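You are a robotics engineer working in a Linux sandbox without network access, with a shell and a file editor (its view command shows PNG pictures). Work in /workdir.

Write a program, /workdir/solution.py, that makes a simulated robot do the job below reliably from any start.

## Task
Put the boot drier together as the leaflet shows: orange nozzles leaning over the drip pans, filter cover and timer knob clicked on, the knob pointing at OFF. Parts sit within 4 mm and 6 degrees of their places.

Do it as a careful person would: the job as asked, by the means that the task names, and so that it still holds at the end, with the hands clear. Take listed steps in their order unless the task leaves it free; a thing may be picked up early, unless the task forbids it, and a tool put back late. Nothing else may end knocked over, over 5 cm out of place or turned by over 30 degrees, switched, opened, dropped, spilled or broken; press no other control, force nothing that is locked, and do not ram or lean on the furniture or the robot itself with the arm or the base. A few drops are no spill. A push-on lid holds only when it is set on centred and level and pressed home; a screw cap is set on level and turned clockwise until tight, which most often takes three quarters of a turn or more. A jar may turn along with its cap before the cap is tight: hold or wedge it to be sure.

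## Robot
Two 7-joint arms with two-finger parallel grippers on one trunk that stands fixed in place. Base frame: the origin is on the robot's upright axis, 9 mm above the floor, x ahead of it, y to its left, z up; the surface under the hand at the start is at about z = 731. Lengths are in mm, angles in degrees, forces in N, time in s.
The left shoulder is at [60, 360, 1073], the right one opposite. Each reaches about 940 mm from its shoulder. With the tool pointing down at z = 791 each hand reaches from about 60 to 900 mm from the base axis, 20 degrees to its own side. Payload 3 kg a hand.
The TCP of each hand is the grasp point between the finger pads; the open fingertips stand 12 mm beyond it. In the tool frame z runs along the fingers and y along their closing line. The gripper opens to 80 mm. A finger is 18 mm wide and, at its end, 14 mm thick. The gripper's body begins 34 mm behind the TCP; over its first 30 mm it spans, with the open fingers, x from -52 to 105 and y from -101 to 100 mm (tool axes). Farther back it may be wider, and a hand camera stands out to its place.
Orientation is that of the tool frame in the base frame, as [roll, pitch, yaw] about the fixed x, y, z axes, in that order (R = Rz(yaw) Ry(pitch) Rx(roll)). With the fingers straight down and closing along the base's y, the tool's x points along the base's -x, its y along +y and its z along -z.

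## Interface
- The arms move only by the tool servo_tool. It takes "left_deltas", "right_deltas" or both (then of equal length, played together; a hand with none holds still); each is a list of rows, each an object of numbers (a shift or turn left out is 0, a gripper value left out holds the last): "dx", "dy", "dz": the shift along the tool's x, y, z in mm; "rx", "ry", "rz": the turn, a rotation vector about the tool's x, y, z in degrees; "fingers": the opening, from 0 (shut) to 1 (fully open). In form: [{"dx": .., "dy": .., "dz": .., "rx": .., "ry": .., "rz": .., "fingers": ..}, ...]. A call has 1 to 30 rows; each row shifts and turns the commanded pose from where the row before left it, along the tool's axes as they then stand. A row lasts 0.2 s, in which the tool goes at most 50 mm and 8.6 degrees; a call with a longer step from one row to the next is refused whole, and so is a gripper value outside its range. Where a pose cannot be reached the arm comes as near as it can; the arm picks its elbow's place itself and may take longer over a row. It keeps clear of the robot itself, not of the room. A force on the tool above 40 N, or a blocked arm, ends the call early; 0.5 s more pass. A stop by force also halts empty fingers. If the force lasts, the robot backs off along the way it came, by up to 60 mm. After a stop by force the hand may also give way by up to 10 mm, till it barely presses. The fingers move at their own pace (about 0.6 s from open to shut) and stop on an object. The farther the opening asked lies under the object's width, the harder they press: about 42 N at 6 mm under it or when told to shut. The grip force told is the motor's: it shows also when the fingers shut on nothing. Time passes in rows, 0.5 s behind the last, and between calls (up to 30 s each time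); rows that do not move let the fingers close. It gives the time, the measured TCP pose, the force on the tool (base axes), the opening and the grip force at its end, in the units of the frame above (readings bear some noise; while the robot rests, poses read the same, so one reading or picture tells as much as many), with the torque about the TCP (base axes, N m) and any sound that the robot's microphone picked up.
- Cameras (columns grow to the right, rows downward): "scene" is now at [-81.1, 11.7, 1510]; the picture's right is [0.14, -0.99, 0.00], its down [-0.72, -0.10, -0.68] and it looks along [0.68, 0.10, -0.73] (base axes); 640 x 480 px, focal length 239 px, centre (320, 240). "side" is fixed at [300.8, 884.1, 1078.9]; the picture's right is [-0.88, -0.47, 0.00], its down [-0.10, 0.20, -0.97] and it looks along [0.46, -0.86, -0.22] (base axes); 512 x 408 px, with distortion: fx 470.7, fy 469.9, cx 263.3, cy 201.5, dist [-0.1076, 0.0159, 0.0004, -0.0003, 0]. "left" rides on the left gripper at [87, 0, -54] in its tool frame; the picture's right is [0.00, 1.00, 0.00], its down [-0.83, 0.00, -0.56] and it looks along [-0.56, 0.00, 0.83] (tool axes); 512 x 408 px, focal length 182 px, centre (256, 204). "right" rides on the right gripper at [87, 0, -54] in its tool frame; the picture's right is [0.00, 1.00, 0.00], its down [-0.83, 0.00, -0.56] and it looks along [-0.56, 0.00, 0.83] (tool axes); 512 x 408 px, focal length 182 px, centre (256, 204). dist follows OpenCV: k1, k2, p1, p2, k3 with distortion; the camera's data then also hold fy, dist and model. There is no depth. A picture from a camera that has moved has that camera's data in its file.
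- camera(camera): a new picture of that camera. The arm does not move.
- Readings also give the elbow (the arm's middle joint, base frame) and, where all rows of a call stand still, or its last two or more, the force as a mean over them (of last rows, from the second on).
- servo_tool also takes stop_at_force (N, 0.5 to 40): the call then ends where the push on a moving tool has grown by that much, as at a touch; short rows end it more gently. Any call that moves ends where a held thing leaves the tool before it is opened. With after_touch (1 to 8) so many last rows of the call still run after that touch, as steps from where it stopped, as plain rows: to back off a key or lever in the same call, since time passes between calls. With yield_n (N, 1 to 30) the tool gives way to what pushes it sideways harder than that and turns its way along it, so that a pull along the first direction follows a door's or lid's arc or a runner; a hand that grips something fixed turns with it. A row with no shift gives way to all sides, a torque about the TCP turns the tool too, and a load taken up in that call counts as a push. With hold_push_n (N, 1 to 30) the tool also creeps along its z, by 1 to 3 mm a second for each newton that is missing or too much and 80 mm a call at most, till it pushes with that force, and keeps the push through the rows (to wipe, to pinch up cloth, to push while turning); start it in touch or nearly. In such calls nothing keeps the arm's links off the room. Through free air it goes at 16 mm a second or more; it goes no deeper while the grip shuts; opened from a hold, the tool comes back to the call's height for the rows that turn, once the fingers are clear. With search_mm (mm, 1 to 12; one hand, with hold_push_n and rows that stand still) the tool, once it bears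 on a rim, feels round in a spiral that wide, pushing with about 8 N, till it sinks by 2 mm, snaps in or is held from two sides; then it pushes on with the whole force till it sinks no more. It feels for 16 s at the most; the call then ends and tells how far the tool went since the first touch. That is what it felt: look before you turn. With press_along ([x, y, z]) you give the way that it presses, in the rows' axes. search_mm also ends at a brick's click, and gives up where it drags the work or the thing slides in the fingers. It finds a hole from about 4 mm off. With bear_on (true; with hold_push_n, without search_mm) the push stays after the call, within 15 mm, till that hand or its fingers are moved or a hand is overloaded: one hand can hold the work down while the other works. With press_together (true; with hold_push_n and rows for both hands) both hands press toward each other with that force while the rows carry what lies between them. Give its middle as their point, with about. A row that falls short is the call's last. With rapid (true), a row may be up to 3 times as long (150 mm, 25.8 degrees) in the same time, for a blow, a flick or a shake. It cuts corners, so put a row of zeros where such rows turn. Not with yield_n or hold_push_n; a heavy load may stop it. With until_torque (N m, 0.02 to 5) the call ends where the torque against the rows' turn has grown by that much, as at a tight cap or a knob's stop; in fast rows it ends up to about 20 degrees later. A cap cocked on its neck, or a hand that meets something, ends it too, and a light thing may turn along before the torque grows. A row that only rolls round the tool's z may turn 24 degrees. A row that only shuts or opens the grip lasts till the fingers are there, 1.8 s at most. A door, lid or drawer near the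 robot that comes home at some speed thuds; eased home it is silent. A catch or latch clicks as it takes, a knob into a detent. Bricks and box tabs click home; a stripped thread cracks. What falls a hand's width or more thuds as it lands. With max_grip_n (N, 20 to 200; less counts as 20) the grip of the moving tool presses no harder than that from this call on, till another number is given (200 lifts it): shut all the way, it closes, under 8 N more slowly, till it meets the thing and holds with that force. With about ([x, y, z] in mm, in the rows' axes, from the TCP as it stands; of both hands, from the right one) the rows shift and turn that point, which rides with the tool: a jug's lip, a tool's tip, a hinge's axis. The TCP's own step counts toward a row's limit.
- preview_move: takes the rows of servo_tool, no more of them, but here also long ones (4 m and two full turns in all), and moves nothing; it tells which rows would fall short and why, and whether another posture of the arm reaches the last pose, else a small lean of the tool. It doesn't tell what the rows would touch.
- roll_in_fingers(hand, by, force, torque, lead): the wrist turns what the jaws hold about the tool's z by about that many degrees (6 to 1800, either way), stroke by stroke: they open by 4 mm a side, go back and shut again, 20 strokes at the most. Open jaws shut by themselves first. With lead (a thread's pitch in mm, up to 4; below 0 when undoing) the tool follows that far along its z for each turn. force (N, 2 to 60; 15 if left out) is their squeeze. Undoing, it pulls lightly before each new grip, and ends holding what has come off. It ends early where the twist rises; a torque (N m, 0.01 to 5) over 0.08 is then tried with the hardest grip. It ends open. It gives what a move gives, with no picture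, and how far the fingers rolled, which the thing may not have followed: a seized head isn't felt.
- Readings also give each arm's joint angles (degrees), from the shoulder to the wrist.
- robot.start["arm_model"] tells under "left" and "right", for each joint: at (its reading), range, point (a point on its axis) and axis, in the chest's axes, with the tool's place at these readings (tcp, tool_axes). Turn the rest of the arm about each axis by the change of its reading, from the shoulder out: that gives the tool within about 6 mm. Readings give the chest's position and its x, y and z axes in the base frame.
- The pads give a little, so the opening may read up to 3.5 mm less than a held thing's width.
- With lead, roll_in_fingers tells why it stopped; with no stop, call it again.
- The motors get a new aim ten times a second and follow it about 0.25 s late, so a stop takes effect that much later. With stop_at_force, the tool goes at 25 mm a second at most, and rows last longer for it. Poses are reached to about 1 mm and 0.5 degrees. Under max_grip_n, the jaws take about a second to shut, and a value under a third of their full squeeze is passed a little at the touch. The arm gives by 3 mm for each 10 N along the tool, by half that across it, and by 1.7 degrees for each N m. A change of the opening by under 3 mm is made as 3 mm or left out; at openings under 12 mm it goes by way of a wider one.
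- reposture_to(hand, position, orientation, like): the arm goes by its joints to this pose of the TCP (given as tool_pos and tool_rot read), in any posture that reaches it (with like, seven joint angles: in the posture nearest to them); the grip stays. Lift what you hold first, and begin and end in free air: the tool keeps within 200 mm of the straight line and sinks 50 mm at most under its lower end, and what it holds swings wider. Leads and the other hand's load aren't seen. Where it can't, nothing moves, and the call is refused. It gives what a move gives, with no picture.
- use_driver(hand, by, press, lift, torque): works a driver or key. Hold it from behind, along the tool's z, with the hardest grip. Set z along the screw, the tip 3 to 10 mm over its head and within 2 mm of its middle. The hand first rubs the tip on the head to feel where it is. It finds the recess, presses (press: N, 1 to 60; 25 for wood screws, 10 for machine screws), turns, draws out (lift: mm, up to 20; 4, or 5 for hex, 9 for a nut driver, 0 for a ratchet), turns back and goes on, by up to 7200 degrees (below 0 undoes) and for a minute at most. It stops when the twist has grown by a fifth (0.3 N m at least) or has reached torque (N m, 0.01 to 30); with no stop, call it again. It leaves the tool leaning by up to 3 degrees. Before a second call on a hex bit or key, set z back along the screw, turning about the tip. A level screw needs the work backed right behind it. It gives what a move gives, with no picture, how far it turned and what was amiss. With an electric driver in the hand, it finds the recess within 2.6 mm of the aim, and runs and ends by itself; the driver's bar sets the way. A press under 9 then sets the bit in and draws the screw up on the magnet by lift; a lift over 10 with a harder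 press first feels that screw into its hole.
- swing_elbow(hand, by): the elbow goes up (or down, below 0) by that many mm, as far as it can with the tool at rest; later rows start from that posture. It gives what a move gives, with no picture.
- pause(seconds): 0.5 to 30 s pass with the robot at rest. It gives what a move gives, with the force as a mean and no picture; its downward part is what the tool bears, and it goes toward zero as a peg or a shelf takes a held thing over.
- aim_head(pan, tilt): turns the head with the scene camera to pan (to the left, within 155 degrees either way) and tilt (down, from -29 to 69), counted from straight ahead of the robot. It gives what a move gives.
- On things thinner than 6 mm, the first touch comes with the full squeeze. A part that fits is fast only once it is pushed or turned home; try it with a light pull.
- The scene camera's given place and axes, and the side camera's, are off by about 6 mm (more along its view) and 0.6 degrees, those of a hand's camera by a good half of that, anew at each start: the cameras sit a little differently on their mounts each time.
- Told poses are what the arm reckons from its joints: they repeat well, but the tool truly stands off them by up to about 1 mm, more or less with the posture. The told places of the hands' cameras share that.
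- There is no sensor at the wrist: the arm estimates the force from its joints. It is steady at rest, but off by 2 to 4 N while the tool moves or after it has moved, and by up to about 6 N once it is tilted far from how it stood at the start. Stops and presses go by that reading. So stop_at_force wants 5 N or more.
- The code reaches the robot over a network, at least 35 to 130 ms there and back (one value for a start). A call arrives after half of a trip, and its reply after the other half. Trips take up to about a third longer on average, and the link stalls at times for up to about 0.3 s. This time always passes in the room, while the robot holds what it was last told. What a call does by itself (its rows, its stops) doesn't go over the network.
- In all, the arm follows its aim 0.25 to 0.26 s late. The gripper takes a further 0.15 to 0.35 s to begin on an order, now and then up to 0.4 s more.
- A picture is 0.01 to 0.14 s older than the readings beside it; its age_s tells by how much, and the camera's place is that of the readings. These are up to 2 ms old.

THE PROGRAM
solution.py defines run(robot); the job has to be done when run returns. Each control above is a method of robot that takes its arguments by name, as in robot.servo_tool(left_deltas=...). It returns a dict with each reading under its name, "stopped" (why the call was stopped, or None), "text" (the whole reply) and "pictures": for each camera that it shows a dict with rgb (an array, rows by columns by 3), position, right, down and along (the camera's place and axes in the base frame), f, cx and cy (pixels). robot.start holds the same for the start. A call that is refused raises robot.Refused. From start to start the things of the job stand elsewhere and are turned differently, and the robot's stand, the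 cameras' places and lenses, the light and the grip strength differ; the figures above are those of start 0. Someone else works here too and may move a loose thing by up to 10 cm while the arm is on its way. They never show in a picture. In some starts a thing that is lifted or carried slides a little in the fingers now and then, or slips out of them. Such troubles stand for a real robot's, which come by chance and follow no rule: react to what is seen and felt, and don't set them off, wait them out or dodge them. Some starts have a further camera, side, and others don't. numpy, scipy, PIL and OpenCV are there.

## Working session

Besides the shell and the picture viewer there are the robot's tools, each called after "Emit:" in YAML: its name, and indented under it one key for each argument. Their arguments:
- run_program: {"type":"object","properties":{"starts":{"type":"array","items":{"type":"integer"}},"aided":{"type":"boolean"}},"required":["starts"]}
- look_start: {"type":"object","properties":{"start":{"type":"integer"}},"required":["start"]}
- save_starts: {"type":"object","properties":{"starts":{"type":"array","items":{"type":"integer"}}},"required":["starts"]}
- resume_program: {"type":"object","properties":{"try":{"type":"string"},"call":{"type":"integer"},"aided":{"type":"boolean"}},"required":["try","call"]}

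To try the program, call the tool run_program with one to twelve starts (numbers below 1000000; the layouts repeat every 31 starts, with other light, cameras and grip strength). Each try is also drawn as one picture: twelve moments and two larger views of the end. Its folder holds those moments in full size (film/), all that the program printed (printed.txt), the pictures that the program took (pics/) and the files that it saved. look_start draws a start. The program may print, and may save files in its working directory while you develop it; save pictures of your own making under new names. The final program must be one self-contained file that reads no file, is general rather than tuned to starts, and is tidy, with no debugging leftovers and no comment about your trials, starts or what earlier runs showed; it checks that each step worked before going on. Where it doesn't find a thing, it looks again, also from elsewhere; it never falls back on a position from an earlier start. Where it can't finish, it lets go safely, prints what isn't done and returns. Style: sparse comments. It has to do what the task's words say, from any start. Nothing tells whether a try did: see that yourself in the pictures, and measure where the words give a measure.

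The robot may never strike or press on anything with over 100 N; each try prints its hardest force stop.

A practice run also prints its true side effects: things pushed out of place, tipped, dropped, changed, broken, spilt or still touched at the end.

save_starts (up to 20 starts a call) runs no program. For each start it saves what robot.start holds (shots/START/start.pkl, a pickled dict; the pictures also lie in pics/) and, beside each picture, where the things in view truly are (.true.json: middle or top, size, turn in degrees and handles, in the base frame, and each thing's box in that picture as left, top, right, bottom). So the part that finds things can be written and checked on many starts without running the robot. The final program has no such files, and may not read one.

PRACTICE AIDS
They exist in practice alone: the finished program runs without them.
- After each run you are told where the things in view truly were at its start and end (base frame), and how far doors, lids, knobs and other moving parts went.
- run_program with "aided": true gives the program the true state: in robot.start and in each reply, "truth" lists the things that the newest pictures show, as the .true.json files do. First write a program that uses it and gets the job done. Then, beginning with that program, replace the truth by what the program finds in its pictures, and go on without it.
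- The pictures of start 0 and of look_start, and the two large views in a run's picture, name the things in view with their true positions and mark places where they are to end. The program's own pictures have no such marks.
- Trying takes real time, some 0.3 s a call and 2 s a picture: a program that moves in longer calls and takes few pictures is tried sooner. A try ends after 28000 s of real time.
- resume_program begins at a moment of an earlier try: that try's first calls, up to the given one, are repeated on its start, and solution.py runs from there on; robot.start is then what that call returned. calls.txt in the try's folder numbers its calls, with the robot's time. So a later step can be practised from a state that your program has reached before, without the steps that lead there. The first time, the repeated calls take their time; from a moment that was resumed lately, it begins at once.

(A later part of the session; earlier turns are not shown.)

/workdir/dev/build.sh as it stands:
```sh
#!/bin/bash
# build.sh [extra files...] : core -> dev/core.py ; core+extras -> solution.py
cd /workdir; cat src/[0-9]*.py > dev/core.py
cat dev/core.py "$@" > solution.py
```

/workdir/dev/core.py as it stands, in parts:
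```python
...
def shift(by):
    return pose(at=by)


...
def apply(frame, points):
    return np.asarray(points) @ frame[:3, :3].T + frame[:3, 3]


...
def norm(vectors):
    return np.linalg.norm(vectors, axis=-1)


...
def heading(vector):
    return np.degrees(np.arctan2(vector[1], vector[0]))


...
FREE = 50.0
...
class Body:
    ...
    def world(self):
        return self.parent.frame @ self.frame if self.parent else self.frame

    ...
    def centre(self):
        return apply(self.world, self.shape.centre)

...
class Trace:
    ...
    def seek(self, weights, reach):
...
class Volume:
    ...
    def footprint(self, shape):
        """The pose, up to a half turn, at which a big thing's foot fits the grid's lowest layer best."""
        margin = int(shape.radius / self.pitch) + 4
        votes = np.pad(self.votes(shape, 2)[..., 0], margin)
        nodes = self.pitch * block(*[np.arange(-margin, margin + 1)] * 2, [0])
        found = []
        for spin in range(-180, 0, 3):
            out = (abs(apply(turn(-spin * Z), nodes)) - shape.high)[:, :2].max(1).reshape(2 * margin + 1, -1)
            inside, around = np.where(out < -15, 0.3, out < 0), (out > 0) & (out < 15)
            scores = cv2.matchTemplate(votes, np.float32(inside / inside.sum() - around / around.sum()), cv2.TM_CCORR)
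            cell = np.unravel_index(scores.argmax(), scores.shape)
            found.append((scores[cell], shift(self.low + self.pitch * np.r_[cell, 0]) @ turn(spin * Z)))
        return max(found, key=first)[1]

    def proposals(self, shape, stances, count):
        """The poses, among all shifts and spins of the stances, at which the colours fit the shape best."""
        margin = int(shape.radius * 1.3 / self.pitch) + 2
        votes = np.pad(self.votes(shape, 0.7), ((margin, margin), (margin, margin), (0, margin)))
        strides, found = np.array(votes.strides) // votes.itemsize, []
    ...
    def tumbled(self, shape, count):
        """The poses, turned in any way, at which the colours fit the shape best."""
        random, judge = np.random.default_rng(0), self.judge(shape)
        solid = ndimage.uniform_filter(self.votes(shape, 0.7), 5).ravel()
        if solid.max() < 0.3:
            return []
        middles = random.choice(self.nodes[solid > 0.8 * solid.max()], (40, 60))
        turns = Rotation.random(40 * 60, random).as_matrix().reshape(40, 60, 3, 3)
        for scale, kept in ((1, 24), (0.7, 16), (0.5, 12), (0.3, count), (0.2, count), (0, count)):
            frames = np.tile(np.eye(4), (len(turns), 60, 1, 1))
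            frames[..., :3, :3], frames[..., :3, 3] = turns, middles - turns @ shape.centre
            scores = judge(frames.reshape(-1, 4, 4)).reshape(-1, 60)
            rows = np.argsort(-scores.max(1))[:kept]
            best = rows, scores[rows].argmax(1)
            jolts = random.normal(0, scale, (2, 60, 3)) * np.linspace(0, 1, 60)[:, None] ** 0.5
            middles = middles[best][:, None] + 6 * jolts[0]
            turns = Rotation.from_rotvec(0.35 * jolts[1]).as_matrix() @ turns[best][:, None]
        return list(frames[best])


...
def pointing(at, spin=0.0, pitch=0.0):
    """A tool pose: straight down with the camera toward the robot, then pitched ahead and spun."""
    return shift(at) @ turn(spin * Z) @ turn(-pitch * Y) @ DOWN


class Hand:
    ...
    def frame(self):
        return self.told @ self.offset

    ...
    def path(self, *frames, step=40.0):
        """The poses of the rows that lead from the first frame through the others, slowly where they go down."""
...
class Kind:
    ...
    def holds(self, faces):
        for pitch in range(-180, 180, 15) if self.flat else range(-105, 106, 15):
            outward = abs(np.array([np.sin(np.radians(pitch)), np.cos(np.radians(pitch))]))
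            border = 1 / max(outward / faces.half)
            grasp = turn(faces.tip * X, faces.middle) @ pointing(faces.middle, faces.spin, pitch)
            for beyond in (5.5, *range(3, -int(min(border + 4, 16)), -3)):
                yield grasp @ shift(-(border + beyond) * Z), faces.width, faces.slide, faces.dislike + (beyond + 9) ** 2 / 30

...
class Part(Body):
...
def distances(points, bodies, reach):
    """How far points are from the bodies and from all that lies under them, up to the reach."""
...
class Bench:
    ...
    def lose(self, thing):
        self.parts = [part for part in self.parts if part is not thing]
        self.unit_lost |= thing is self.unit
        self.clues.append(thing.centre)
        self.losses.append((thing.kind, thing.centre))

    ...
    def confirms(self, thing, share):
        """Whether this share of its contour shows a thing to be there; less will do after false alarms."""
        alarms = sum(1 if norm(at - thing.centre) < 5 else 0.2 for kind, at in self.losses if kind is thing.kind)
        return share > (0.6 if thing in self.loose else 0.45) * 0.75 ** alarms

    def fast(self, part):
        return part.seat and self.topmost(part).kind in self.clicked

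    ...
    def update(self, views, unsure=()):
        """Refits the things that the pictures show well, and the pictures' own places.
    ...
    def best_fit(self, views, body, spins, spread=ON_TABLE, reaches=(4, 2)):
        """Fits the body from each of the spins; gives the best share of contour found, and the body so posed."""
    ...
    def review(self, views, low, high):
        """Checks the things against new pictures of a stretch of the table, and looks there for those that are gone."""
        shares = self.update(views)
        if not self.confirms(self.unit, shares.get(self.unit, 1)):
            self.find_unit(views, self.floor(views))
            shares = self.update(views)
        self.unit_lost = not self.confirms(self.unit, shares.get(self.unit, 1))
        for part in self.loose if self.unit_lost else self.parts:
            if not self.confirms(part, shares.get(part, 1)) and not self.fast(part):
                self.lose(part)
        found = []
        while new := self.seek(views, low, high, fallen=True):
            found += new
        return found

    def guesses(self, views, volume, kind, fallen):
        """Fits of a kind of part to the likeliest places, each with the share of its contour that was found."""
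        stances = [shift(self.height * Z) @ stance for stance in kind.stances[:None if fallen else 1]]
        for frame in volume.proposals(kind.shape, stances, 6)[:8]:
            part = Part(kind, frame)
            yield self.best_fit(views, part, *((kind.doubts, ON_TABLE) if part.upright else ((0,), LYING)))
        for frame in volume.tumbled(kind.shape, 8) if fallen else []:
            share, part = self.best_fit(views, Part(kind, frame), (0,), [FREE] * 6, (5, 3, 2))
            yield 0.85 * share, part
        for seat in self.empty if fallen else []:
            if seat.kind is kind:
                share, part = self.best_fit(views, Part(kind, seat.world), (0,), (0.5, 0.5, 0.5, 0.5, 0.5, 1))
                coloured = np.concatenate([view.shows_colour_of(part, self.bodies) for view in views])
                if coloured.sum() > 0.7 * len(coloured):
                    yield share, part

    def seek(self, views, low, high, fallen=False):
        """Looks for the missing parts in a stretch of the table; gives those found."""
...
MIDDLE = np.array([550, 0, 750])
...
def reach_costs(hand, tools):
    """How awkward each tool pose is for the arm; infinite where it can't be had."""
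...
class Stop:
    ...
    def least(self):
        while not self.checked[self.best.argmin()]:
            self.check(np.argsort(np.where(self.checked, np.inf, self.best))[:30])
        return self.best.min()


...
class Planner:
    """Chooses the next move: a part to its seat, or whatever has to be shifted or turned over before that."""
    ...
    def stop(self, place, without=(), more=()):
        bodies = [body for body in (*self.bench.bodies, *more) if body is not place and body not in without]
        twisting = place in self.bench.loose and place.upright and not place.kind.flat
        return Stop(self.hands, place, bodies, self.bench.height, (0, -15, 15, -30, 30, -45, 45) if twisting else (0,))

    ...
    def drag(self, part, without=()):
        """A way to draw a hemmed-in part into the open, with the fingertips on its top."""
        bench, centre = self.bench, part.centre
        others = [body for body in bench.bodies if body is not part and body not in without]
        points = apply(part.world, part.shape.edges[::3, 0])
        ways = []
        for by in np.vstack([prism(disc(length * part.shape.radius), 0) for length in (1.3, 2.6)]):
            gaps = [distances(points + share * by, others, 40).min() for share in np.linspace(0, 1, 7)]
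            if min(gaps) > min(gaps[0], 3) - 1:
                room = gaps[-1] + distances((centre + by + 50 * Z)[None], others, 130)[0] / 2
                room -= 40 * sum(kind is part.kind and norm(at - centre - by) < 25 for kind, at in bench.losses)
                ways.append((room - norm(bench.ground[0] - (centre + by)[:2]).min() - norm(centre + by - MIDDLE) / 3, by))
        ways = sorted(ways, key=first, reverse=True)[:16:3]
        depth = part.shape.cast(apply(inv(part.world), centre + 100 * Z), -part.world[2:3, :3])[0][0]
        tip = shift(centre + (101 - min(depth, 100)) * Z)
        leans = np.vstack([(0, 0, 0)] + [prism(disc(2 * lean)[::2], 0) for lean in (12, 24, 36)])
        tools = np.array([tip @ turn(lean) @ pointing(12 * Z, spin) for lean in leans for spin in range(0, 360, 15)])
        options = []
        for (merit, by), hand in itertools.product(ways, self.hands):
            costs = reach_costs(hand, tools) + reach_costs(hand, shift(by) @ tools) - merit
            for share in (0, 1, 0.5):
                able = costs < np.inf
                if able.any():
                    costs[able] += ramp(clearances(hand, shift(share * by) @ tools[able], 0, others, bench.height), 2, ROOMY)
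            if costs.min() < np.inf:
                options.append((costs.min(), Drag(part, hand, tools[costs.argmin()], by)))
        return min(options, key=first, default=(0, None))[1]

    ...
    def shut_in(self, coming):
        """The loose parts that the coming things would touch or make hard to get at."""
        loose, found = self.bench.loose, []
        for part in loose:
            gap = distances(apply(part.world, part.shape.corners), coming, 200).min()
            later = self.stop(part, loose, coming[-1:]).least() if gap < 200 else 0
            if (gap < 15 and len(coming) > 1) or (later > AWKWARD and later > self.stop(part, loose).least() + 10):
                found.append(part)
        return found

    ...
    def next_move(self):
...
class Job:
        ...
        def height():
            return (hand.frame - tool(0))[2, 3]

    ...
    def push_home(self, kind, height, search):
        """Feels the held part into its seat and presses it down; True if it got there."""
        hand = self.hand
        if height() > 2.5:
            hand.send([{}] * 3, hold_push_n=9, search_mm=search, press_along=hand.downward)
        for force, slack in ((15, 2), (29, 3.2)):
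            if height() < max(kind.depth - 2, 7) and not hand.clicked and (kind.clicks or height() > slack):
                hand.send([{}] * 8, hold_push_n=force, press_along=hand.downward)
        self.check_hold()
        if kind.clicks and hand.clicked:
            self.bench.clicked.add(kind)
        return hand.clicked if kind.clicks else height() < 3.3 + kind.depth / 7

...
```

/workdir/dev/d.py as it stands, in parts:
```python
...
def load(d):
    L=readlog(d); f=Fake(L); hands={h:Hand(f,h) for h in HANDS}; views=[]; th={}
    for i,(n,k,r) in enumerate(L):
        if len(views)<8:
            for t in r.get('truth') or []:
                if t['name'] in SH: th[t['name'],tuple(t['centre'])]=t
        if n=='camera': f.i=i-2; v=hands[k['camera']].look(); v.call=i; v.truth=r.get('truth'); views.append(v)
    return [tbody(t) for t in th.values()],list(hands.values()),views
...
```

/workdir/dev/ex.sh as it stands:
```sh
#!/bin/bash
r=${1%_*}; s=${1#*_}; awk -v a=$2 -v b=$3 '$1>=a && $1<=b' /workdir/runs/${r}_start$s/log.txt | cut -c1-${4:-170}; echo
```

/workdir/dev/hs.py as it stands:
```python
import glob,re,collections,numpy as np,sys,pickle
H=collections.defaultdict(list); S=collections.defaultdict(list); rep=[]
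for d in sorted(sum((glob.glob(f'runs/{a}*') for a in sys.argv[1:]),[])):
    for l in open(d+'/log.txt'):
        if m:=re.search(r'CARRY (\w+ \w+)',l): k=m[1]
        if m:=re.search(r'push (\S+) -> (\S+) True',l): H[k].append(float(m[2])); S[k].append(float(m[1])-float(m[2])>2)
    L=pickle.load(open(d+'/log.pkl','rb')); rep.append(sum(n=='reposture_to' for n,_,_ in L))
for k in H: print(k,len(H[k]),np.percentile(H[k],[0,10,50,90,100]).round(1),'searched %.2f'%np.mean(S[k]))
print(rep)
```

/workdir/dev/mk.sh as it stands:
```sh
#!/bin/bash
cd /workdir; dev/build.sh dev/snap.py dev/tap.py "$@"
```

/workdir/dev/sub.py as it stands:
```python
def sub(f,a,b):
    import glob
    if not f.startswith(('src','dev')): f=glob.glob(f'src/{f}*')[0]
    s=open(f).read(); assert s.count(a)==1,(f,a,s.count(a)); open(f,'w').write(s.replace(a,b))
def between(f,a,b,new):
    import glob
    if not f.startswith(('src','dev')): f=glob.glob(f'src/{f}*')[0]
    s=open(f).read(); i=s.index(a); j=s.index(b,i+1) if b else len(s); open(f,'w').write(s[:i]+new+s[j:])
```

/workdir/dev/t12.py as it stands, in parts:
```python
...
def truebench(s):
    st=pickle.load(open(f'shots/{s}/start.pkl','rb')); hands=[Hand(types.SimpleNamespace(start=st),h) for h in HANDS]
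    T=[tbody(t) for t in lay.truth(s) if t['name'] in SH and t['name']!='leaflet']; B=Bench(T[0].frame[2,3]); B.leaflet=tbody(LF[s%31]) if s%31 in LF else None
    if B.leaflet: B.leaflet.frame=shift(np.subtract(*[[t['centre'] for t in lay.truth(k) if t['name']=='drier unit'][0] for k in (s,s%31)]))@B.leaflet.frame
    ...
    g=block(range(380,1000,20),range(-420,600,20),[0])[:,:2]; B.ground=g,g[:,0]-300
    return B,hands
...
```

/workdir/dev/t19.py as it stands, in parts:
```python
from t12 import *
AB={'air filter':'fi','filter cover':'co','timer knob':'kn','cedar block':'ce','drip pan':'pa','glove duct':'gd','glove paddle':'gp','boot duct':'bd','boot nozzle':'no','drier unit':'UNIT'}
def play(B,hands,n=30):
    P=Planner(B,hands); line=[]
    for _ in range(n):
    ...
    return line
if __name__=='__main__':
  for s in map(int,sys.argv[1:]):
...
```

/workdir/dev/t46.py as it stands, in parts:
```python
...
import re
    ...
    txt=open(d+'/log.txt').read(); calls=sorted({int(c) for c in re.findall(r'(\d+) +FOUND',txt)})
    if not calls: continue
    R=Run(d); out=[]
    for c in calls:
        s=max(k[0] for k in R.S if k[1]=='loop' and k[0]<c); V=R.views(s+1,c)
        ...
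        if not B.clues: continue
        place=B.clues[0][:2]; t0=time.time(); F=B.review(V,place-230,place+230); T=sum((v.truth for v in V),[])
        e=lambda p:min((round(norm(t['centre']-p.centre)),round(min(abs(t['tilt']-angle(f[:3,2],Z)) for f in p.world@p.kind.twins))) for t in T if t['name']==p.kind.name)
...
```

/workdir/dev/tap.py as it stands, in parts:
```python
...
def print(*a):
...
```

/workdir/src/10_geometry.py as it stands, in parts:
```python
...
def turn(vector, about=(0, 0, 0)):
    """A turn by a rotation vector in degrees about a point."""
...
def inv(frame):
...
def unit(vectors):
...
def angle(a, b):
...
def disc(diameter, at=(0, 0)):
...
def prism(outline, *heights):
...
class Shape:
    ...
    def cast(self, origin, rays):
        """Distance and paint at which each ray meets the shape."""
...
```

```bash
cd /workdir && export OMP_NUM_THREADS=1 && python - <<'E'
import sys; sys.path.insert(0,'dev')
from sub import *
between('50','''        for part in self.loose if self.unit_lost else self.parts:''','''    def guesses(''','''        found = []
        for seated in (False, True):
            for part in self.parts:
                if bool(part.seat) == seated and not (self.confirms(part, shares.get(part, 1)) or self.fast(part)):
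                    self.lose(part)
            while new := self.seek(views, low, high, fallen=True):
                found += new
            if self.missing or self.unit_lost:
                break  # seated parts may be hidden by what is missing
            shares = self.update(views) if found else shares
        return found

''')
sub('50','''        for frame in volume.tumbled(kind.shape, 8) if fallen else []:
            share, part = self.best_fit(views, Part(kind, frame), (0,), [FREE] * 6, (5, 3, 2))''','''        for frame in volume.tumbled(kind.shape, 20) if fallen else []:
            share, part = self.best_fit(views, Part(kind, frame), (0,), [FREE] * 6, (8, 5, 3, 2))''')
sub('50','''            if seat.kind is kind:
                share, part =''','''            if seat.kind is kind and any(lost is kind and norm((at - seat.centre)[:2]) < 40 for lost, at in self.losses):
                share, part =''')
sub('35','''(40, 60))
        turns = Rotation.random(40 * 60, random).as_matrix().reshape(40, 60, 3, 3)
        for scale, kept in ((1, 24), (0.7, 16), (0.5, 12),''','''(100, 60))
        turns = Rotation.random(100 * 60, random).as_matrix().reshape(100, 60, 3, 3)
        for scale, kept in ((1, 70), (0.7, 50), (0.5, 35),''')
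sub('65','''            gap = distances(apply(part.world, part.shape.corners), coming, 200).min()''','''            gap = distances(apply(part.world, part.shape.edges[::3, 0]), coming, 200).min()''')
sub('65','''if (gap < 15 and len(coming) > 1) or (later''','''if gap < 15 or (later''')
sub('70','else height() < 3.3 + kind.depth / 7','else -2.5 < height() < 3.3 + kind.depth / 7')
sub('45','''                yield grasp @ shift(-(border + beyond) * Z), faces.width, faces.slide, faces.dislike + (beyond + 9) ** 2 / 30''',
'''                shallow = (beyond + 9) ** 2 / 30 + (0 if self.flat else 2 * max(beyond + 3, 0))
                yield grasp @ shift(-(border + beyond) * Z), faces.width, faces.slide, faces.dislike + shallow''')
sub('dev/t46.py',"    if not calls: continue","    if not calls or not glob.glob(d+'/states.pkl'): continue")
sub('dev/t46.py',"        place=B.clues[0][:2];","        B.losses=[(k,c) for k in B.missing for c in B.clues]; place=B.clues[0][:2];")
sub('dev/t46.py',"for c in calls:","for c in calls[:9]:")
E
dev/mk.sh; python dev/hs.py 016 | tail -12;  python dev/hs.py 019 | tail -12; grep -h "push" runs/01[569]*/log.txt | awk '$5<-1' | head
```

```text
air filter 12 [ 0.2  0.5  3.4 12.5 16.7] searched 0.58
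filter cover 11 [-0.1  0.1  0.4  1.6  1.9] searched 0.82
timer knob 10 [-3.1 -3.  -2.2  0.4  0.7] searched 0.70
cedar block 10 [0.6 1.3 3.8 5.1 5.4] searched 0.60
drip pan 19 [0.1 0.3 1.  2.  3.3] searched 0.26
glove duct 18 [-0.3  0.1  1.   1.6  2. ] searched 0.50
glove paddle 18 [-1.1 -0.8  0.1  1.4  2.2] searched 0.00
boot duct 17 [-1.5 -0.5  0.9  1.6  1.9] searched 0.00
boot nozzle 16 [-0.8 -0.6  0.5  1.7  1.9] searched 0.12
[2, 2, 24, 1, 0, 1, 1, 0, 0, 2, 0, 1]
air filter 6 [-0.4  0.1  1.   1.8  1.8] searched 0.50
filter cover 6 [-0.2  0.2  0.6  1.4  1.8] searched 0.67
timer knob 6 [-4.2 -3.6 -0.2  0.8  1.3] searched 0.83
cedar block 6 [0.2 0.3 0.4 1.2 1.8] searched 0.00
drip pan 12 [0.4 0.6 1.  1.9 2.5] searched 0.17
glove duct 11 [0.  1.2 1.5 1.8 2.3] searched 0.18
glove paddle 10 [-1.6 -1.5  0.2  0.8  1. ] searched 0.00
boot duct 11 [-1.2  0.2  0.9  1.6  2.2] searched 0.09
boot nozzle 10 [-3.2 -1.6 -0.2  0.8  1.3] searched 0.00
[0, 0, 0, 0, 0, 0]
122    push 10.9 -> -2.7 True [-8.  -6.6 30.2]
340    push -1.3 -> -1.3 True [0.7 0.9 3. ]
169    push 9.1 -> -3.4 True [-12.8  -8.3  28.7]
138    push 9.4 -> -2.7 True [-10.1  -5.1  28.8]
100    push 1.5 -> -3.1 True [-13.8   0.1  29.1]
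269    push -1.1 -> -1.1 True [-3.1  0.5  3.3]
379    push -1.3 -> -1.3 True [0.7 2.1 3. ]
130    push 9.4 -> -2.0 True [-9.4 -8.5 29.1]
136    push 1.1 -> -2.9 True [-13.2  -6.1  29.2]
295    push 0.9 -> -3.0 True [-10.3   6.7  29.5]
```

```bash
cd /workdir && export OMP_NUM_THREADS=1 && python - <<'E'
import sys; sys.path.insert(0,'dev')
from sub import *
between('65','''        depth = part.shape.cast(apply(inv(part.world), centre + 100 * Z)''','''        options = []
        for (merit''','''        spots = centre + np.outer((0, 10, 20, 30), unit((MIDDLE - centre) * (1, 1, 0))) + 100 * Z
        depths = [part.shape.cast(apply(inv(part.world), spot), -part.world[2:3, :3])[0][0] for spot in spots]
        tips = [spot - (min(depth, 100) - 1) * Z for spot, depth in zip(spots, depths) if depth <= depths[0] + 6]
        leans = np.vstack([(0, 0, 0)] + [prism(disc(2 * lean), 0) for lean in (16, 32, 48)])
        tools = np.array([shift(norm(lean) / 6 * Z) @ turn(lean) @ pointing(12 * Z, spin)
                          for lean in leans for spin in range(0, 360, 15)])
        tools, off_centre = np.vstack([shift(tip) @ tools for tip in tips]), norm(tips - tips[0]).repeat(len(tools))
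''')
sub('65','reach_costs(hand, shift(by) @ tools) - merit','reach_costs(hand, shift(by) @ tools) + off_centre - merit')
sub('65','''                able = costs < np.inf
                if able.any():
                    costs[able] +=''','''                able = costs < np.inf
                if able.any():
                    costs[able] +=''')
E
grep -n "^def disc" -A5 src/10_geometry.py; dev/mk.sh; cat > dev/t47.py <<'E'
# parts dropped near where they were picked
from t19 import *
def apply_move(B,c):
    if isinstance(c,Drag): B.losses.append((c.part.kind,c.part.centre)); c.part.frame=shift(c.by)@c.part.frame
    elif c.target in B.seats: c.part.parent=B.unit; c.part.frame=c.target.frame; c.part.seat=c.target
    else: c.part.parent=c.part.seat=None; c.part.frame=c.target.world
def history(s):
    f=f'/tmp/hist{s}.pkl'
    if not glob.glob(f):
        B,hands=truebench(s); P=Planner(B,hands); H=[]
        while B.empty:
            c=P.next_move()
            if c.part is not B.unit: H.append((B.unit.frame,[(p.frame,p.seat and B.seats.index(p.seat)+1) for p in B.parts],B.parts.index(c.part),c.target.centre))
            apply_move(B,c)
        pickle.dump(H,open(f,'wb'))
    return pickle.load(open(f,'rb'))
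def case(n):
    rng=np.random.default_rng(n); s=n%31; H=history(s); B,hands=truebench(s); B.unit.frame,parts,i,b=H[rng.integers(len(H))]
    for p,(f,seat) in zip(B.parts,parts):
        p.frame=f
        if seat: p.parent,p.seat=B.unit,B.seats[seat-1]
    p=B.parts[i]; k=p.kind; a=p.centre; others=[x for x in B.bodies if x is not p]; t=0.05 if rng.random()<.7 else rng.random()
    si=0 if k.flat and rng.random()<.6 else rng.integers(1,len(k.stances))
    while True:
        at=a+(b-a)*t+rng.normal(size=3)*(25 if k.flat else 55)*(1 if t<.1 else 2.5); at[2]=B.height; p.frame=shift(at)@turn(rng.uniform(0,360)*Z)@k.stances[si]
        gap=distances(apply(p.frame,p.shape.edges[::3,0]),others,200).min()
        if gap>1 and at[0]>330: return B,hands,p,si,gap
if __name__=='__main__':
  for n in map(int,sys.argv[1:]):
    B,hands,p,si,gap=case(n); k=p.kind; P=Planner(B,hands); line=''; far=min(norm((p.centre-h.shoulder)[:2]) for h in hands); T=0
    for _ in range(22):
        t0=time.time(); c=P.next_move(); T=max(T,time.time()-t0)
        if not c: line+='STUCK'; break
        apply_move(B,c); line+='d' if isinstance(c,Drag) else '.' if c.part is p else 'U' if c.part is B.unit else 's' if c.part.seat else 'o'
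        if p.seat or (c.part is p and not isinstance(c,Drag) and p.upright): break
        if apply(p.world,p.shape.corners)[:,2].min()>B.height+5:
            line+='(%d)'%angle(p.world[:3,2],Z); st=max(k.stances,key=lambda s:-abs(s[2,2]-p.world[2,2])); p.frame=shift(np.r_[p.centre[:2],B.height])@st
    else: line+='LOOP'
    print(n,AB[k.name],si,'far%d gap%d'%(far,gap),line,'%ds'%T,flush=True)
E
(timeout 2400 python dev/t47.py $(seq 0 2 240) > /tmp/a.txt 2>&1 & timeout 2400 python dev/t47.py $(seq 1 2 240) > /tmp/b.txt 2>&1; wait); cat /tmp/a.txt /tmp/b.txt | wc -l; cat /tmp/a.txt /tmp/b.txt | grep -E "STUCK|LOOP|Error| [3-9][0-9]s| [0-9]{3}s"
```

```text
90:def disc(diameter, at=(0, 0)):
91-    arc = np.radians(np.arange(0, 360, 12))
92-    return np.c_[np.cos(arc), np.sin(arc)] * diameter / 2 + at
93-
94-
95-def prism(outline, *heights):
Still running in the background as job /tmp/bash_jobs.1000/12bb2a1eb84a (pid 7563).
```

```bash
cd /workdir && tail -n +7 /tmp/bash_jobs.1000/12bb2a1eb84a/stdout; cat /tmp/a.txt /tmp/b.txt | awk '{print $6}' | sed 's/[0-9]//g' | sort | uniq -c | sort -rn | awk '{printf "%s:%s  ",$2,$1}'
```

```text
241
136 no 1 far693 gap38 d.(14). 34s
146 no 4 far645 gap200 sd..(29). 37s
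170 bd 2 far1074 gap71 STUCK 2s
31 no 4 far925 gap64 sssososSTUCK 1s
85 gp 1 far674 gap24 d.. 45s
143 no 2 far951 gap137 osSTUCK 1s
169 no 2 far917 gap105 osSTUCK 1s
183 no 4 far851 gap121 dddddddddddddoodddddddLOOP 23s
197 no 4 far563 gap44 d.(29). 42s
205 gd 2 far934 gap128 STUCK 3s
.:102  ..:60  .().:15  s.:9  ...:6  ..().:5  s..:3  o..:3  d..:3  osSTUCK:2  oU..:2  o.:2  dd..().:2  d.().:2  STUCK:2  ....:2  sssososSTUCK:1  sssd..().:1  ss..:1  ss.().:1  so..:1  so.:1  sd..().:1  sd..:1  sd.().:1  s..().:1  osdd.().:1  osd..().:1  oUo..:1  dddddddddddddoodddddddLOOP:1  dd..:1  d..().:1  Uso..:1  U..:1  .s.().:1  .Us.:1  ..().().:1  
```

```bash
cd /workdir && export OMP_NUM_THREADS=1 && cat > dev/t48.py <<'E'
from t47 import *
B,hands,p,si,gap=case(int(sys.argv[1])); P=Planner(B,hands); print('unit',B.unit.centre.round(),heading(B.unit.frame[:3,0]).round(),'yaw',heading(p.world[:3,2]).round(),p.centre.round())
for _ in range(8):
    c=P.next_move(); 
    if not c: break
    apply_move(B,c); print(type(c).__name__,c.part.kind.name,c.part.centre.round(),'%.0f'%P.stop(p).least(),flush=True)
E
python dev/t48.py 183
```

```text
unit [652.  99. 766.] -84.0 yaw 39.0 [897. 204. 754.]
Drag boot nozzle [861. 196. 754.] inf
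Drag boot nozzle [857. 160. 754.] inf
Drag boot nozzle [861. 123. 754.] inf
Drag boot nozzle [827. 108. 754.] inf
Drag boot nozzle [831. 145. 754.] inf
Drag boot nozzle [835. 181. 754.] inf
Drag boot nozzle [839. 218. 754.] inf
Drag boot nozzle [843. 254. 754.] inf
```

Emit:
run_program:
  starts: [96,231,120,112]
  aided: true

```text
start 96: the program ran to its end; ended at 730 s after 404 calls; force stops 19, the hardest at 55 N; side effects: none; picture: runs/020_start96/film.png
truly, at the start (base frame, mm): drier unit middle [674.0, 23.0, 771.0], turned -88.0 degrees; boot duct middle [673.0, 237.0, 783.0], turned -24.0 degrees; boot nozzle middle [765.0, 245.0, 781.0], turned -37.0 degrees; glove duct middle [876.0, 21.0, 763.0], turned 93.0 degrees; glove paddle middle [679.0, 389.0, 782.0], turned -94.0 degrees; drip pan middle [389.0, 215.0, 745.0], turned -91.0 degrees; boot duct middle [598.0, -367.0, 783.0], turned 41.0 degrees; boot nozzle middle [596.0, -227.0, 781.0], turned 56.0 degrees; glove duct middle [828.0, -289.0, 763.0], turned -56.0 degrees; glove paddle middle [490.0, -42.0, 782.0], turned 127.0 degrees; drip pan middle [542.0, -123.0, 745.0], turned 80.0 degrees; air filter middle [524.0, 59.0, 747.0], turned -65.0 degrees; cedar block middle [712.0, -186.0, 749.0], turned 125.0 degrees; filter cover middle [407.0, 87.0, 750.0], turned 149.0 degrees; timer knob middle [545.0, -301.0, 746.0], turned 39.0 degrees
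truly, at the end (base frame, mm): drier unit middle [658.0, -27.0, 771.0], turned -87.0 degrees; boot duct middle [699.0, 85.0, 836.0], turned 93.0 degrees; boot nozzle middle [686.0, 84.0, 911.0], turned -87.0 degrees; glove duct middle [714.0, -62.0, 816.0], turned 93.0 degrees; glove paddle middle [709.0, 14.0, 874.0], turned -87.0 degrees; drip pan middle [613.0, 74.0, 798.0], turned -87.0 degrees; boot duct middle [712.0, -134.0, 836.0], turned -87.0 degrees; boot nozzle middle [699.0, -134.0, 911.0], turned -87.0 degrees; glove duct middle [709.0, 14.0, 816.0], turned -87.0 degrees; glove paddle middle [713.0, -61.0, 874.0], turned 93.0 degrees; drip pan middle [626.0, -134.0, 798.0], turned -87.0 degrees; air filter middle [614.0, 0.0, 802.0], turned -87.0 degrees; cedar block middle [665.0, -27.0, 802.0], turned -119.0 degrees; filter cover middle [614.0, 0.0, 803.0], turned -87.0 degrees; timer knob middle [614.0, -70.0, 799.0], turned -87.0 degrees; splash guard middle [636.0, -909.0, 747.0], turned -88.0 degrees
359 the boot nozzle doesn't sit as it should
361 the arm fell short
362 the arm was stopped on its way
364 the arm fell short
365 the arm was stopped on its way
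367 the arm fell short
368 the arm was stopped on its way
401 Gave up: dev limit. Not in place:

start 231: the program ran to its end; ended at 1699 s after 817 calls; force stops 15, the hardest at 53 N; side effects: none; picture: runs/020_start231/film.png
truly, at the start (base frame, mm): drier unit middle [866.0, -7.0, 782.0], turned 8.0 degrees; boot duct middle [523.0, 55.0, 794.0], turned -86.0 degrees; boot nozzle middle [841.0, 238.0, 791.0], turned 43.0 degrees; glove duct middle [753.0, 277.0, 774.0], turned -18.0 degrees; glove paddle middle [564.0, 233.0, 792.0], turned -148.0 degrees; drip pan middle [734.0, 163.0, 755.0], turned -80.0 degrees; boot duct middle [763.0, -211.0, 794.0], turned -3.0 degrees; boot nozzle middle [686.0, -365.0, 791.0], turned -76.0 degrees; glove duct middle [834.0, -248.0, 774.0], turned -31.0 degrees; glove paddle middle [812.0, -297.0, 792.0], turned 2.0 degrees; drip pan middle [446.0, -195.0, 755.0], turned -64.0 degrees; air filter middle [662.0, 29.0, 757.0], turned 151.0 degrees; cedar block middle [647.0, -179.0, 759.0], turned 60.0 degrees; filter cover middle [577.0, -139.0, 760.0], turned 52.0 degrees; timer knob middle [623.0, -464.0, 756.0], turned -121.0 degrees
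truly, at the end (base frame, mm): drier unit middle [763.0, 41.0, 782.0], turned 31.0 degrees; boot duct middle [644.0, 25.0, 847.0], turned -150.0 degrees; boot nozzle middle [840.0, 127.0, 921.0], turned 31.0 degrees; glove duct middle [768.0, 106.0, 827.0], turned -149.0 degrees; glove paddle middle [768.0, 106.0, 884.0], turned 31.0 degrees; drip pan middle [698.0, -50.0, 813.0], turned 36.0 degrees; boot duct middle [833.0, 139.0, 847.0], turned -149.0 degrees; boot nozzle middle [686.0, -365.0, 791.0], turned -76.0 degrees; glove duct middle [703.0, 68.0, 827.0], turned 31.0 degrees; glove paddle middle [703.0, 68.0, 884.0], turned 31.0 degrees; drip pan middle [855.0, -28.0, 778.0], turned -142.0 degrees; air filter middle [759.0, -11.0, 811.0], turned 31.0 degrees; cedar block middle [801.0, 96.0, 812.0], turned 41.0 degrees; filter cover middle [759.0, -11.0, 813.0], turned 31.0 degrees; timer knob middle [821.0, 22.0, 809.0], turned 31.0 degrees; splash guard middle [600.0, -1021.0, 757.0], turned -94.0 degrees
111 the air filter doesn't go in
134 the air filter isn't where it was
184 the air filter doesn't go in
239 the air filter doesn't go in
290 the air filter doesn't go in
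341 the air filter doesn't sit as it should
379 the filter cover doesn't sit as it should
815 Gave up: dev limit. Not in place:

start 120: the program ran to its end; ended at 788 s after 428 calls; force stops 0; side effects: none; picture: runs/020_start120/film.png
truly, at the start (base frame, mm): drier unit middle [705.0, 111.0, 768.0], turned -95.0 degrees; boot duct middle [495.0, 303.0, 780.0], turned -159.0 degrees; boot nozzle middle [719.0, 395.0, 777.0], turned 87.0 degrees; glove duct middle [761.0, 324.0, 760.0], turned -29.0 degrees; glove paddle middle [677.0, 476.0, 778.0], turned -1.0 degrees; drip pan middle [602.0, 391.0, 741.0], turned -173.0 degrees; boot duct middle [725.0, -95.0, 780.0], turned 124.0 degrees; boot nozzle middle [620.0, -108.0, 777.0], turned 3.0 degrees; glove duct middle [861.0, 237.0, 760.0], turned -17.0 degrees; glove paddle middle [500.0, 93.0, 778.0], turned -5.0 degrees; drip pan middle [548.0, -13.0, 741.0], turned -178.0 degrees; air filter middle [545.0, 197.0, 743.0], turned -62.0 degrees; cedar block middle [605.0, -219.0, 745.0], turned 25.0 degrees; filter cover middle [464.0, 171.0, 746.0], turned 94.0 degrees; timer knob middle [465.0, -55.0, 742.0], turned -164.0 degrees
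truly, at the end (base frame, mm): drier unit middle [705.0, 111.0, 768.0], turned -95.0 degrees; boot duct middle [763.0, 216.0, 833.0], turned -95.0 degrees; boot nozzle middle [750.0, 217.0, 907.0], turned -95.0 degrees; glove duct middle [755.0, 68.0, 813.0], turned -95.0 degrees; glove paddle middle [755.0, 68.0, 870.0], turned -95.0 degrees; drip pan middle [677.0, 219.0, 794.0], turned 85.0 degrees; boot duct middle [743.0, -2.0, 833.0], turned 85.0 degrees; boot nozzle middle [729.0, -1.0, 907.0], turned -95.0 degrees; glove duct middle [762.0, 144.0, 813.0], turned -95.0 degrees; glove paddle middle [763.0, 143.0, 870.0], turned 85.0 degrees; drip pan middle [658.0, 10.0, 794.0], turned -95.0 degrees; air filter middle [665.0, 144.0, 796.0], turned -95.0 degrees; cedar block middle [713.0, 111.0, 798.0], turned -101.0 degrees; filter cover middle [666.0, 145.0, 799.0], turned 85.0 degrees; timer knob middle [655.0, 75.0, 795.0], turned -96.0 degrees; splash guard middle [520.0, -785.0, 743.0], turned -98.0 degrees
58 the filter cover isn't where it was
171 the drip pan isn't where it was

start 112: the program ran to its end; ended at 1439 s after 736 calls; force stops 1, the hardest at 40 N; side effects: none; picture: runs/020_start112/film.png
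truly, at the start (base frame, mm): drier unit middle [718.0, 128.0, 770.0], turned -93.0 degrees; boot duct middle [767.0, 325.0, 782.0], turned -57.0 degrees; boot nozzle middle [786.0, 409.0, 780.0], turned -4.0 degrees; glove duct middle [877.0, 311.0, 762.0], turned 45.0 degrees; glove paddle middle [505.0, 244.0, 781.0], turned 165.0 degrees; drip pan middle [460.0, 358.0, 744.0], turned -32.0 degrees; boot duct middle [658.0, -148.0, 782.0], turned -103.0 degrees; boot nozzle middle [748.0, -155.0, 780.0], turned 94.0 degrees; glove duct middle [873.0, 72.0, 762.0], turned 52.0 degrees; glove paddle middle [662.0, -272.0, 781.0], turned 70.0 degrees; drip pan middle [557.0, -31.0, 744.0], turned 125.0 degrees; air filter middle [567.0, 171.0, 746.0], turned -50.0 degrees; cedar block middle [426.0, -192.0, 748.0], turned -128.0 degrees; filter cover middle [562.0, 58.0, 749.0], turned -96.0 degrees; timer knob middle [530.0, -115.0, 745.0], turned -84.0 degrees
truly, at the end (base frame, mm): drier unit middle [714.0, 126.0, 770.0], turned -94.0 degrees; boot duct middle [770.0, 232.0, 835.0], turned -94.0 degrees; boot nozzle middle [757.0, 233.0, 910.0], turned -94.0 degrees; glove duct middle [765.0, 84.0, 815.0], turned 85.0 degrees; glove paddle middle [770.0, 160.0, 873.0], turned -94.0 degrees; drip pan middle [684.0, 234.0, 797.0], turned -94.0 degrees; boot duct middle [754.0, 13.0, 835.0], turned -94.0 degrees; boot nozzle middle [740.0, 14.0, 910.0], turned -94.0 degrees; glove duct middle [770.0, 160.0, 815.0], turned -94.0 degrees; glove paddle middle [765.0, 84.0, 873.0], turned -95.0 degrees; drip pan middle [667.0, 23.0, 797.0], turned 86.0 degrees; air filter middle [674.0, 159.0, 799.0], turned 85.0 degrees; cedar block middle [722.0, 125.0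, 801.0], turned 149.0 degrees; filter cover middle [674.0, 159.0, 802.0], turned -94.0 degrees; timer knob middle [665.0, 89.0, 798.0], turned -87.0 degrees; splash guard middle [570.0, -835.0, 746.0], turned -94.0 degrees
122 the arm was stopped on its way
232 the glove duct left the fingers
278 the glove duct left the fingers
306 the glove duct left the fingers
419 the glove duct left the fingers
447 the glove duct left the fingers
489 the glove duct doesn't sit as it should
```

```bash
cd /workdir && export OMP_NUM_THREADS=1 && dev/ex.sh 020_96 335 368 200; python dev/j.py 020_96 right 348 364 | cut -c1-260; cat dev/j.py
```

```text
336    see [ 0.1  0.8 -0. ] U90 co87 gd97 pa94 bd96 gp95 gd99 gp90 bd98 ce83 no93 kn85
336    settle no 2.2 1.2 True
336 CARRY boot nozzle left cost 19 w 31 43.0 at [765. 245. 779.] lean 0 0 seat [  0. -22.  71.]
342    see [-1.3 -2.9 -2. ] pa96 bd84 no84
344    grip 30.2 42.2 [-0.3 -0.3 -0.6]
347    see [0. 0. 0.] no72 ('held', [-0.7, 0.2, 0.0], [-0.1, -0.0, 0.3])
351    see [ 0.5 -1.4 -0.5] co96 bd83 gp85 gd80 pa99 gp97 bd87 no67 no95 kn81 ('held', [0.0, -0.1, 0.0], [0.0, 0.0, -0.0])
351    SLID? 0.72 -> 0.76 [ 0.  -0.1  0. ] [ 0.  0. -0.]
354    see [ 0.3 -1.3 -0.6] co96 bd69 gp88 gd94 pa98 gp97 bd91 no67 no96 ('held', [0.0, 0.0, 0.0], [-0.0, -0.0, 0.0])
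354    SLID? 1.00 -> 1.04 [ 0. -0.  0.] [-0. -0.  0.]
355    push 1.1 -> 1.1 True [ 0.1 -0.2  1. ]
359    see [ 0.2 -1.4 -0.6] co95 gp82 gd97 pa98 gp94 bd87 no89 no97 kn72
359    settle no 3.2 0.8 False
359 PRINT the boot nozzle doesn't sit as it should
361 PRINT the arm fell short
362    !  6 (left hand): the force on the tool passed its limit at 48 N (the readings
362 PRINT the arm was stopped on its way
364 PRINT the arm fell short
365    !  8 (left hand): the force on the tool passed its limit at 51 N (the readings
365 PRINT the arm was stopped on its way
367 PRINT the arm fell short
368    !  6 (left hand): the force on the tool passed its limit at 50 N (the readings
368 PRINT the arm was stopped on its way

348 servo 0 [521.8, -750.4, 1070.4] [180, 0, -180] [-15, 11, -28, 106, 6, 65, -44] [1.9, -3.0, 0.7] left joints allow a turn about the tool's z of: [100.0, -260.0]
349 servo 0 [521.8, -750.2, 1070.4] [180, 0, -180] [-15, 11, -28, 106, 6, 65, -44] [1.1, -2.8, -1.1] left joints allow a turn about the tool's z of: [60.0, -290.0]
352 servo 0 [521.7, -750.3, 1070.5] [180, 0, -180] [-15, 11, -28, 106, 6, 65, -44] [1.1, -2.8, -1.0] left joints allow a turn about the tool's z of: [60.0, -300.0]
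355 servo 0 [521.8, -750.2, 1070.5] [180, 0, -180] [-15, 11, -28, 106, 6, 65, -44] [1.0, -2.9, -0.8] left joints allow a turn about the tool's z of: [60.0, -300.0] stopped in row 11 (left hand): the force on the tool changed by as much as was asked; the comman
356 servo 0 [521.8, -750.2, 1070.4] [180, 0, -180] [-15, 11, -28, 106, 6, 65, -44] [0.8, -2.7, -0.7] left joints allow a turn about the tool's z of: [60.0, -300.0]
357 servo 0 [521.8, -750.3, 1070.4] [180, 0, -180] [-15, 11, -28, 106, 6, 65, -44] [0.1, -3.3, -0.1] left joints allow a turn about the tool's z of: [60.0, -290.0]
360 servo 0 [521.3, -750.6, 1070.5] [180, 0, -180] [-15, 11, -28, 106, 6, 65, -44] [1.3, -1.6, 0.7] left joints allow a turn about the tool's z of: [130.0, -240.0]
361 servo 0 [521.2, -750.2, 1070.8] [180, 0, -180] [-15, 11, -28, 106, 6, 65, -44] [0.1, -1.5, 0.3] left joints allow a turn about the tool's z of: [130.0, -240.0]
362 servo 0 [521.2, -750.9, 1070.7] [180, 0, -180] [-15, 11, -28, 106, 6, 65, -44] [0.3, -3.0, 1.5] left joints allow a turn about the tool's z of: [150.0, -210.0] stops so far: 1, the hardest at 48 N stopped in row 6 (left hand): the force on the tool passed 
363 servo 0 [521.3, -750.3, 1070.6] [180, 0, -180] [-15, 11, -28, 106, 6, 65, -44] [1.3, -3.0, 1.3] left joints allow a turn about the tool's z of: [150.0, -210.0] stops so far: 1, the hardest at 48 N
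364 servo 0 [521.1, -750.2, 1070.7] [180, 0, -180] [-15, 11, -28, 106, 6, 65, -44] [1.3, -3.0, 1.6] left joints allow a turn about the tool's z of: [150.0, -210.0] stops so far: 1, the hardest at 48 N
import pickle,sys
L=pickle.load(open('runs/%s_start%s/log.pkl'%tuple(sys.argv[1].split('_')),'rb')); h=sys.argv[2]
for i in range(int(sys.argv[3]),int(sys.argv[4])+1):
    n,k,r=L[i]
    if n in('camera','pause'): continue
    extra=[l for l in r['text'].split('\n') if not l.startswith(('left_','right_','clock','chest','head'))]
    print(i,n[:5],len(k.get(h+'_deltas',[])),r[h+'_tool_pos'],[round(x) for x in r[h+'_tool_rot']],[round(x) for x in r[h+'_joint angles']],r[h+'_ft_force'],' '.join(extra)[:200])
```

```bash
cd /workdir && dev/ex.sh 020_231 28 135 180 | grep -v mark; dev/ex.sh 020_112 108 140 180 | grep -v mark
```

```text
28 CARRY air filter left cost 20 w 30 42.0 at [662.  31. 755.] lean 0 0 [500. 360. 755.] [-0.  0. 19.]
35    see [-1.1 -0.4 -0.2] pa88 bd91 fi97 ce92 co90
37    grip 29.4 29.7 [0.8 0.4 0.3]
40    see [-0.4 -0.6 -0.4] pa87 bd96 fi79 ce93 co86 ('held', [0.1, 0.1, 0.0], [-0.0, -0.0, 0.0])
44    see [-0.3 -0.  -1.1] gp93 fi78 ('held', [0.1, 0.1, -0.0], [-0.0, 0.0, 0.0])
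47    see [-0.1  0.  -0.7] gp91 fi77 ('held', [-0.1, -0.1, 0.0], [0.0, -0.0, 0.1])
52    see [-0.   0.1 -1.1] gp84 fi94
52 CARRY drier unit left cost 58 w 19.7 31.7 at [866.  -6. 779.] lean 15 15 [740.  -5. 779.] [-40.8  54.   70.2]
56    see [-0.3 -0.7 -0.7] U93 pa82 no79
58    grip 19.2 30.4 [ 0.2  0.2 -0.2]
64    see [-0.4 -0.6 -1.4] U37 pa91 gd97 bd98 no88
77    see [-0.4  0.5 -0.2] U43 pa81 bd93 gp92 gd97 bd87 no85 ce78 co89 gd85
77    FOUND [] missing [] 0.0s
77    FOUND [] missing [] 0.0s
77 CARRY air filter left cost 26 w 50 62.0 at [500. 360. 755.] lean 0 0 seat [ 0.  0. 22.]
81    see [-0.2  1.3  1.1] gp91 gd98 fi81
83    grip 49.1 30.3 [ 1.1 -0.7 -0.6]
86    see [-0.1  0.1 -0.4] gp91 fi59 ('held', [-0.7, -0.1, -0.0], [0.0, -0.0, 0.0])
86    SLID? 0.60 -> 0.70 [ 0.8 -0.  -1.5] [0.  0.9 0. ]
90    see [-1.5 -0.8 -0.3] U29 bd85 fi66 co93 gp93 ('held', [0.4, 0.1, 0.0], [0.0, 0.0, -0.0])
90    SLID? 0.81 -> 0.85 [0.4 0.1 0. ] [ 0.  0. -0.]
93    see [-0.5 -0.  -0. ] U19 bd81 fi76 co96 gd79 ('held', [-0.4, -0.0, 0.0], [0.0, 0.0, 0.0])
95    push 9.3 -> 9.2 False [3.2 0.9 7.8]
100    see [-0.2  0.1 -0.2] U20 bd78 fi74 co95 gd68 ('held', [-0.0, -0.0, 0.0], [0.0, 0.0, 0.0])
102    push 8.9 -> 9.1 False [-0.7 -0.2  8. ]
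107    see [-0.3  0.1 -0.1] U20 bd78 fi73 co95 gd57 ('held', [-0.0, 0.1, 0.0], [0.0, 0.0, 0.0])
109    push 9.0 -> 9.0 False [ 1.1 -1.4  9. ]
111 PRINT the air filter doesn't go in
130    see [-0.2 -0.6 -1.3] pa83 bd98 gp95 gd94
130    WAYUP fi False 1.0 5 64 [0]
130    FOUND [('fi', [501.0, 358.0, 755.0], [-0.0, -0.0, 1.0], (2, 0))] missing [] 1.5s
130    FOUND [] missing [] 0.0s
130    see [-0.1  0.3 -0. ] pa84 bd98 gp95 gd94 fi87
130    FOUND [] missing [] 0.0s
130    see [-0.   0.1 -0. ] pa85 bd98 gp95 gd94 fi87
130 CARRY air filter left cost 26 w 50 62.0 at [501. 359. 755.] lean 0 0 seat [ 0.  0. 22.]
134    see [-0.   0.4  0.4] pa73 fi0
134 PRINT the air filter isn't where it was

110    see [-0.5 -0.1 -0.3] pa96 bd87 ce94 kn97 ('held', [-0.1, -0.0, 0.0], [0.0, 0.0, -0.0])
114    see [ 0.5  0.5 -1. ] U88 pa87 gd61 co86 kn92 bd99 ('held', [-0.1, 0.0, 0.0], [-0.0, 0.0, 0.0])
117    see [-0.1  0.3 -1.2] U83 pa93 gd99 co77 kn96 bd99 ('held', [0.0, -0.1, 0.0], [0.0, 0.0, -0.0])
120    ! snap 
120    push 1.2 -> -2.6 True [-10.3  -9.9  28. ]
122    !  3 (right hand): the force on the tool passed its limit at 40 N (the reading
122 PRINT the arm was stopped on its way
122 CARRY timer knob left cost 26 w 30 42.0 at [671.  92. 796.] lean 0 0 seat [ 0. -0. 17.]
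129    see [ 0.7 -0.3 -0.5] U92 gd97 co90 kn89 bd98
131    grip 29.0 42.7 [-1.3  1.9  0.8]
132    ! pop 
134    see [ 1.6 -0.7  0.6] U55 gd93 co79 kn50 ('held', [-0.5, 0.1, -0.0], [-0.0, 0.0, 0.0])
134    SLID? 0.50 -> 0.80 [-2.2  0.1  1.8] [-0.   0.5  0. ]
138    see [ 1. -1.  2.] U41 gd92 co84 kn83 bd97 ('held', [-0.1, 0.1, 0.0], [-0.0, 0.0, -0.0])
```

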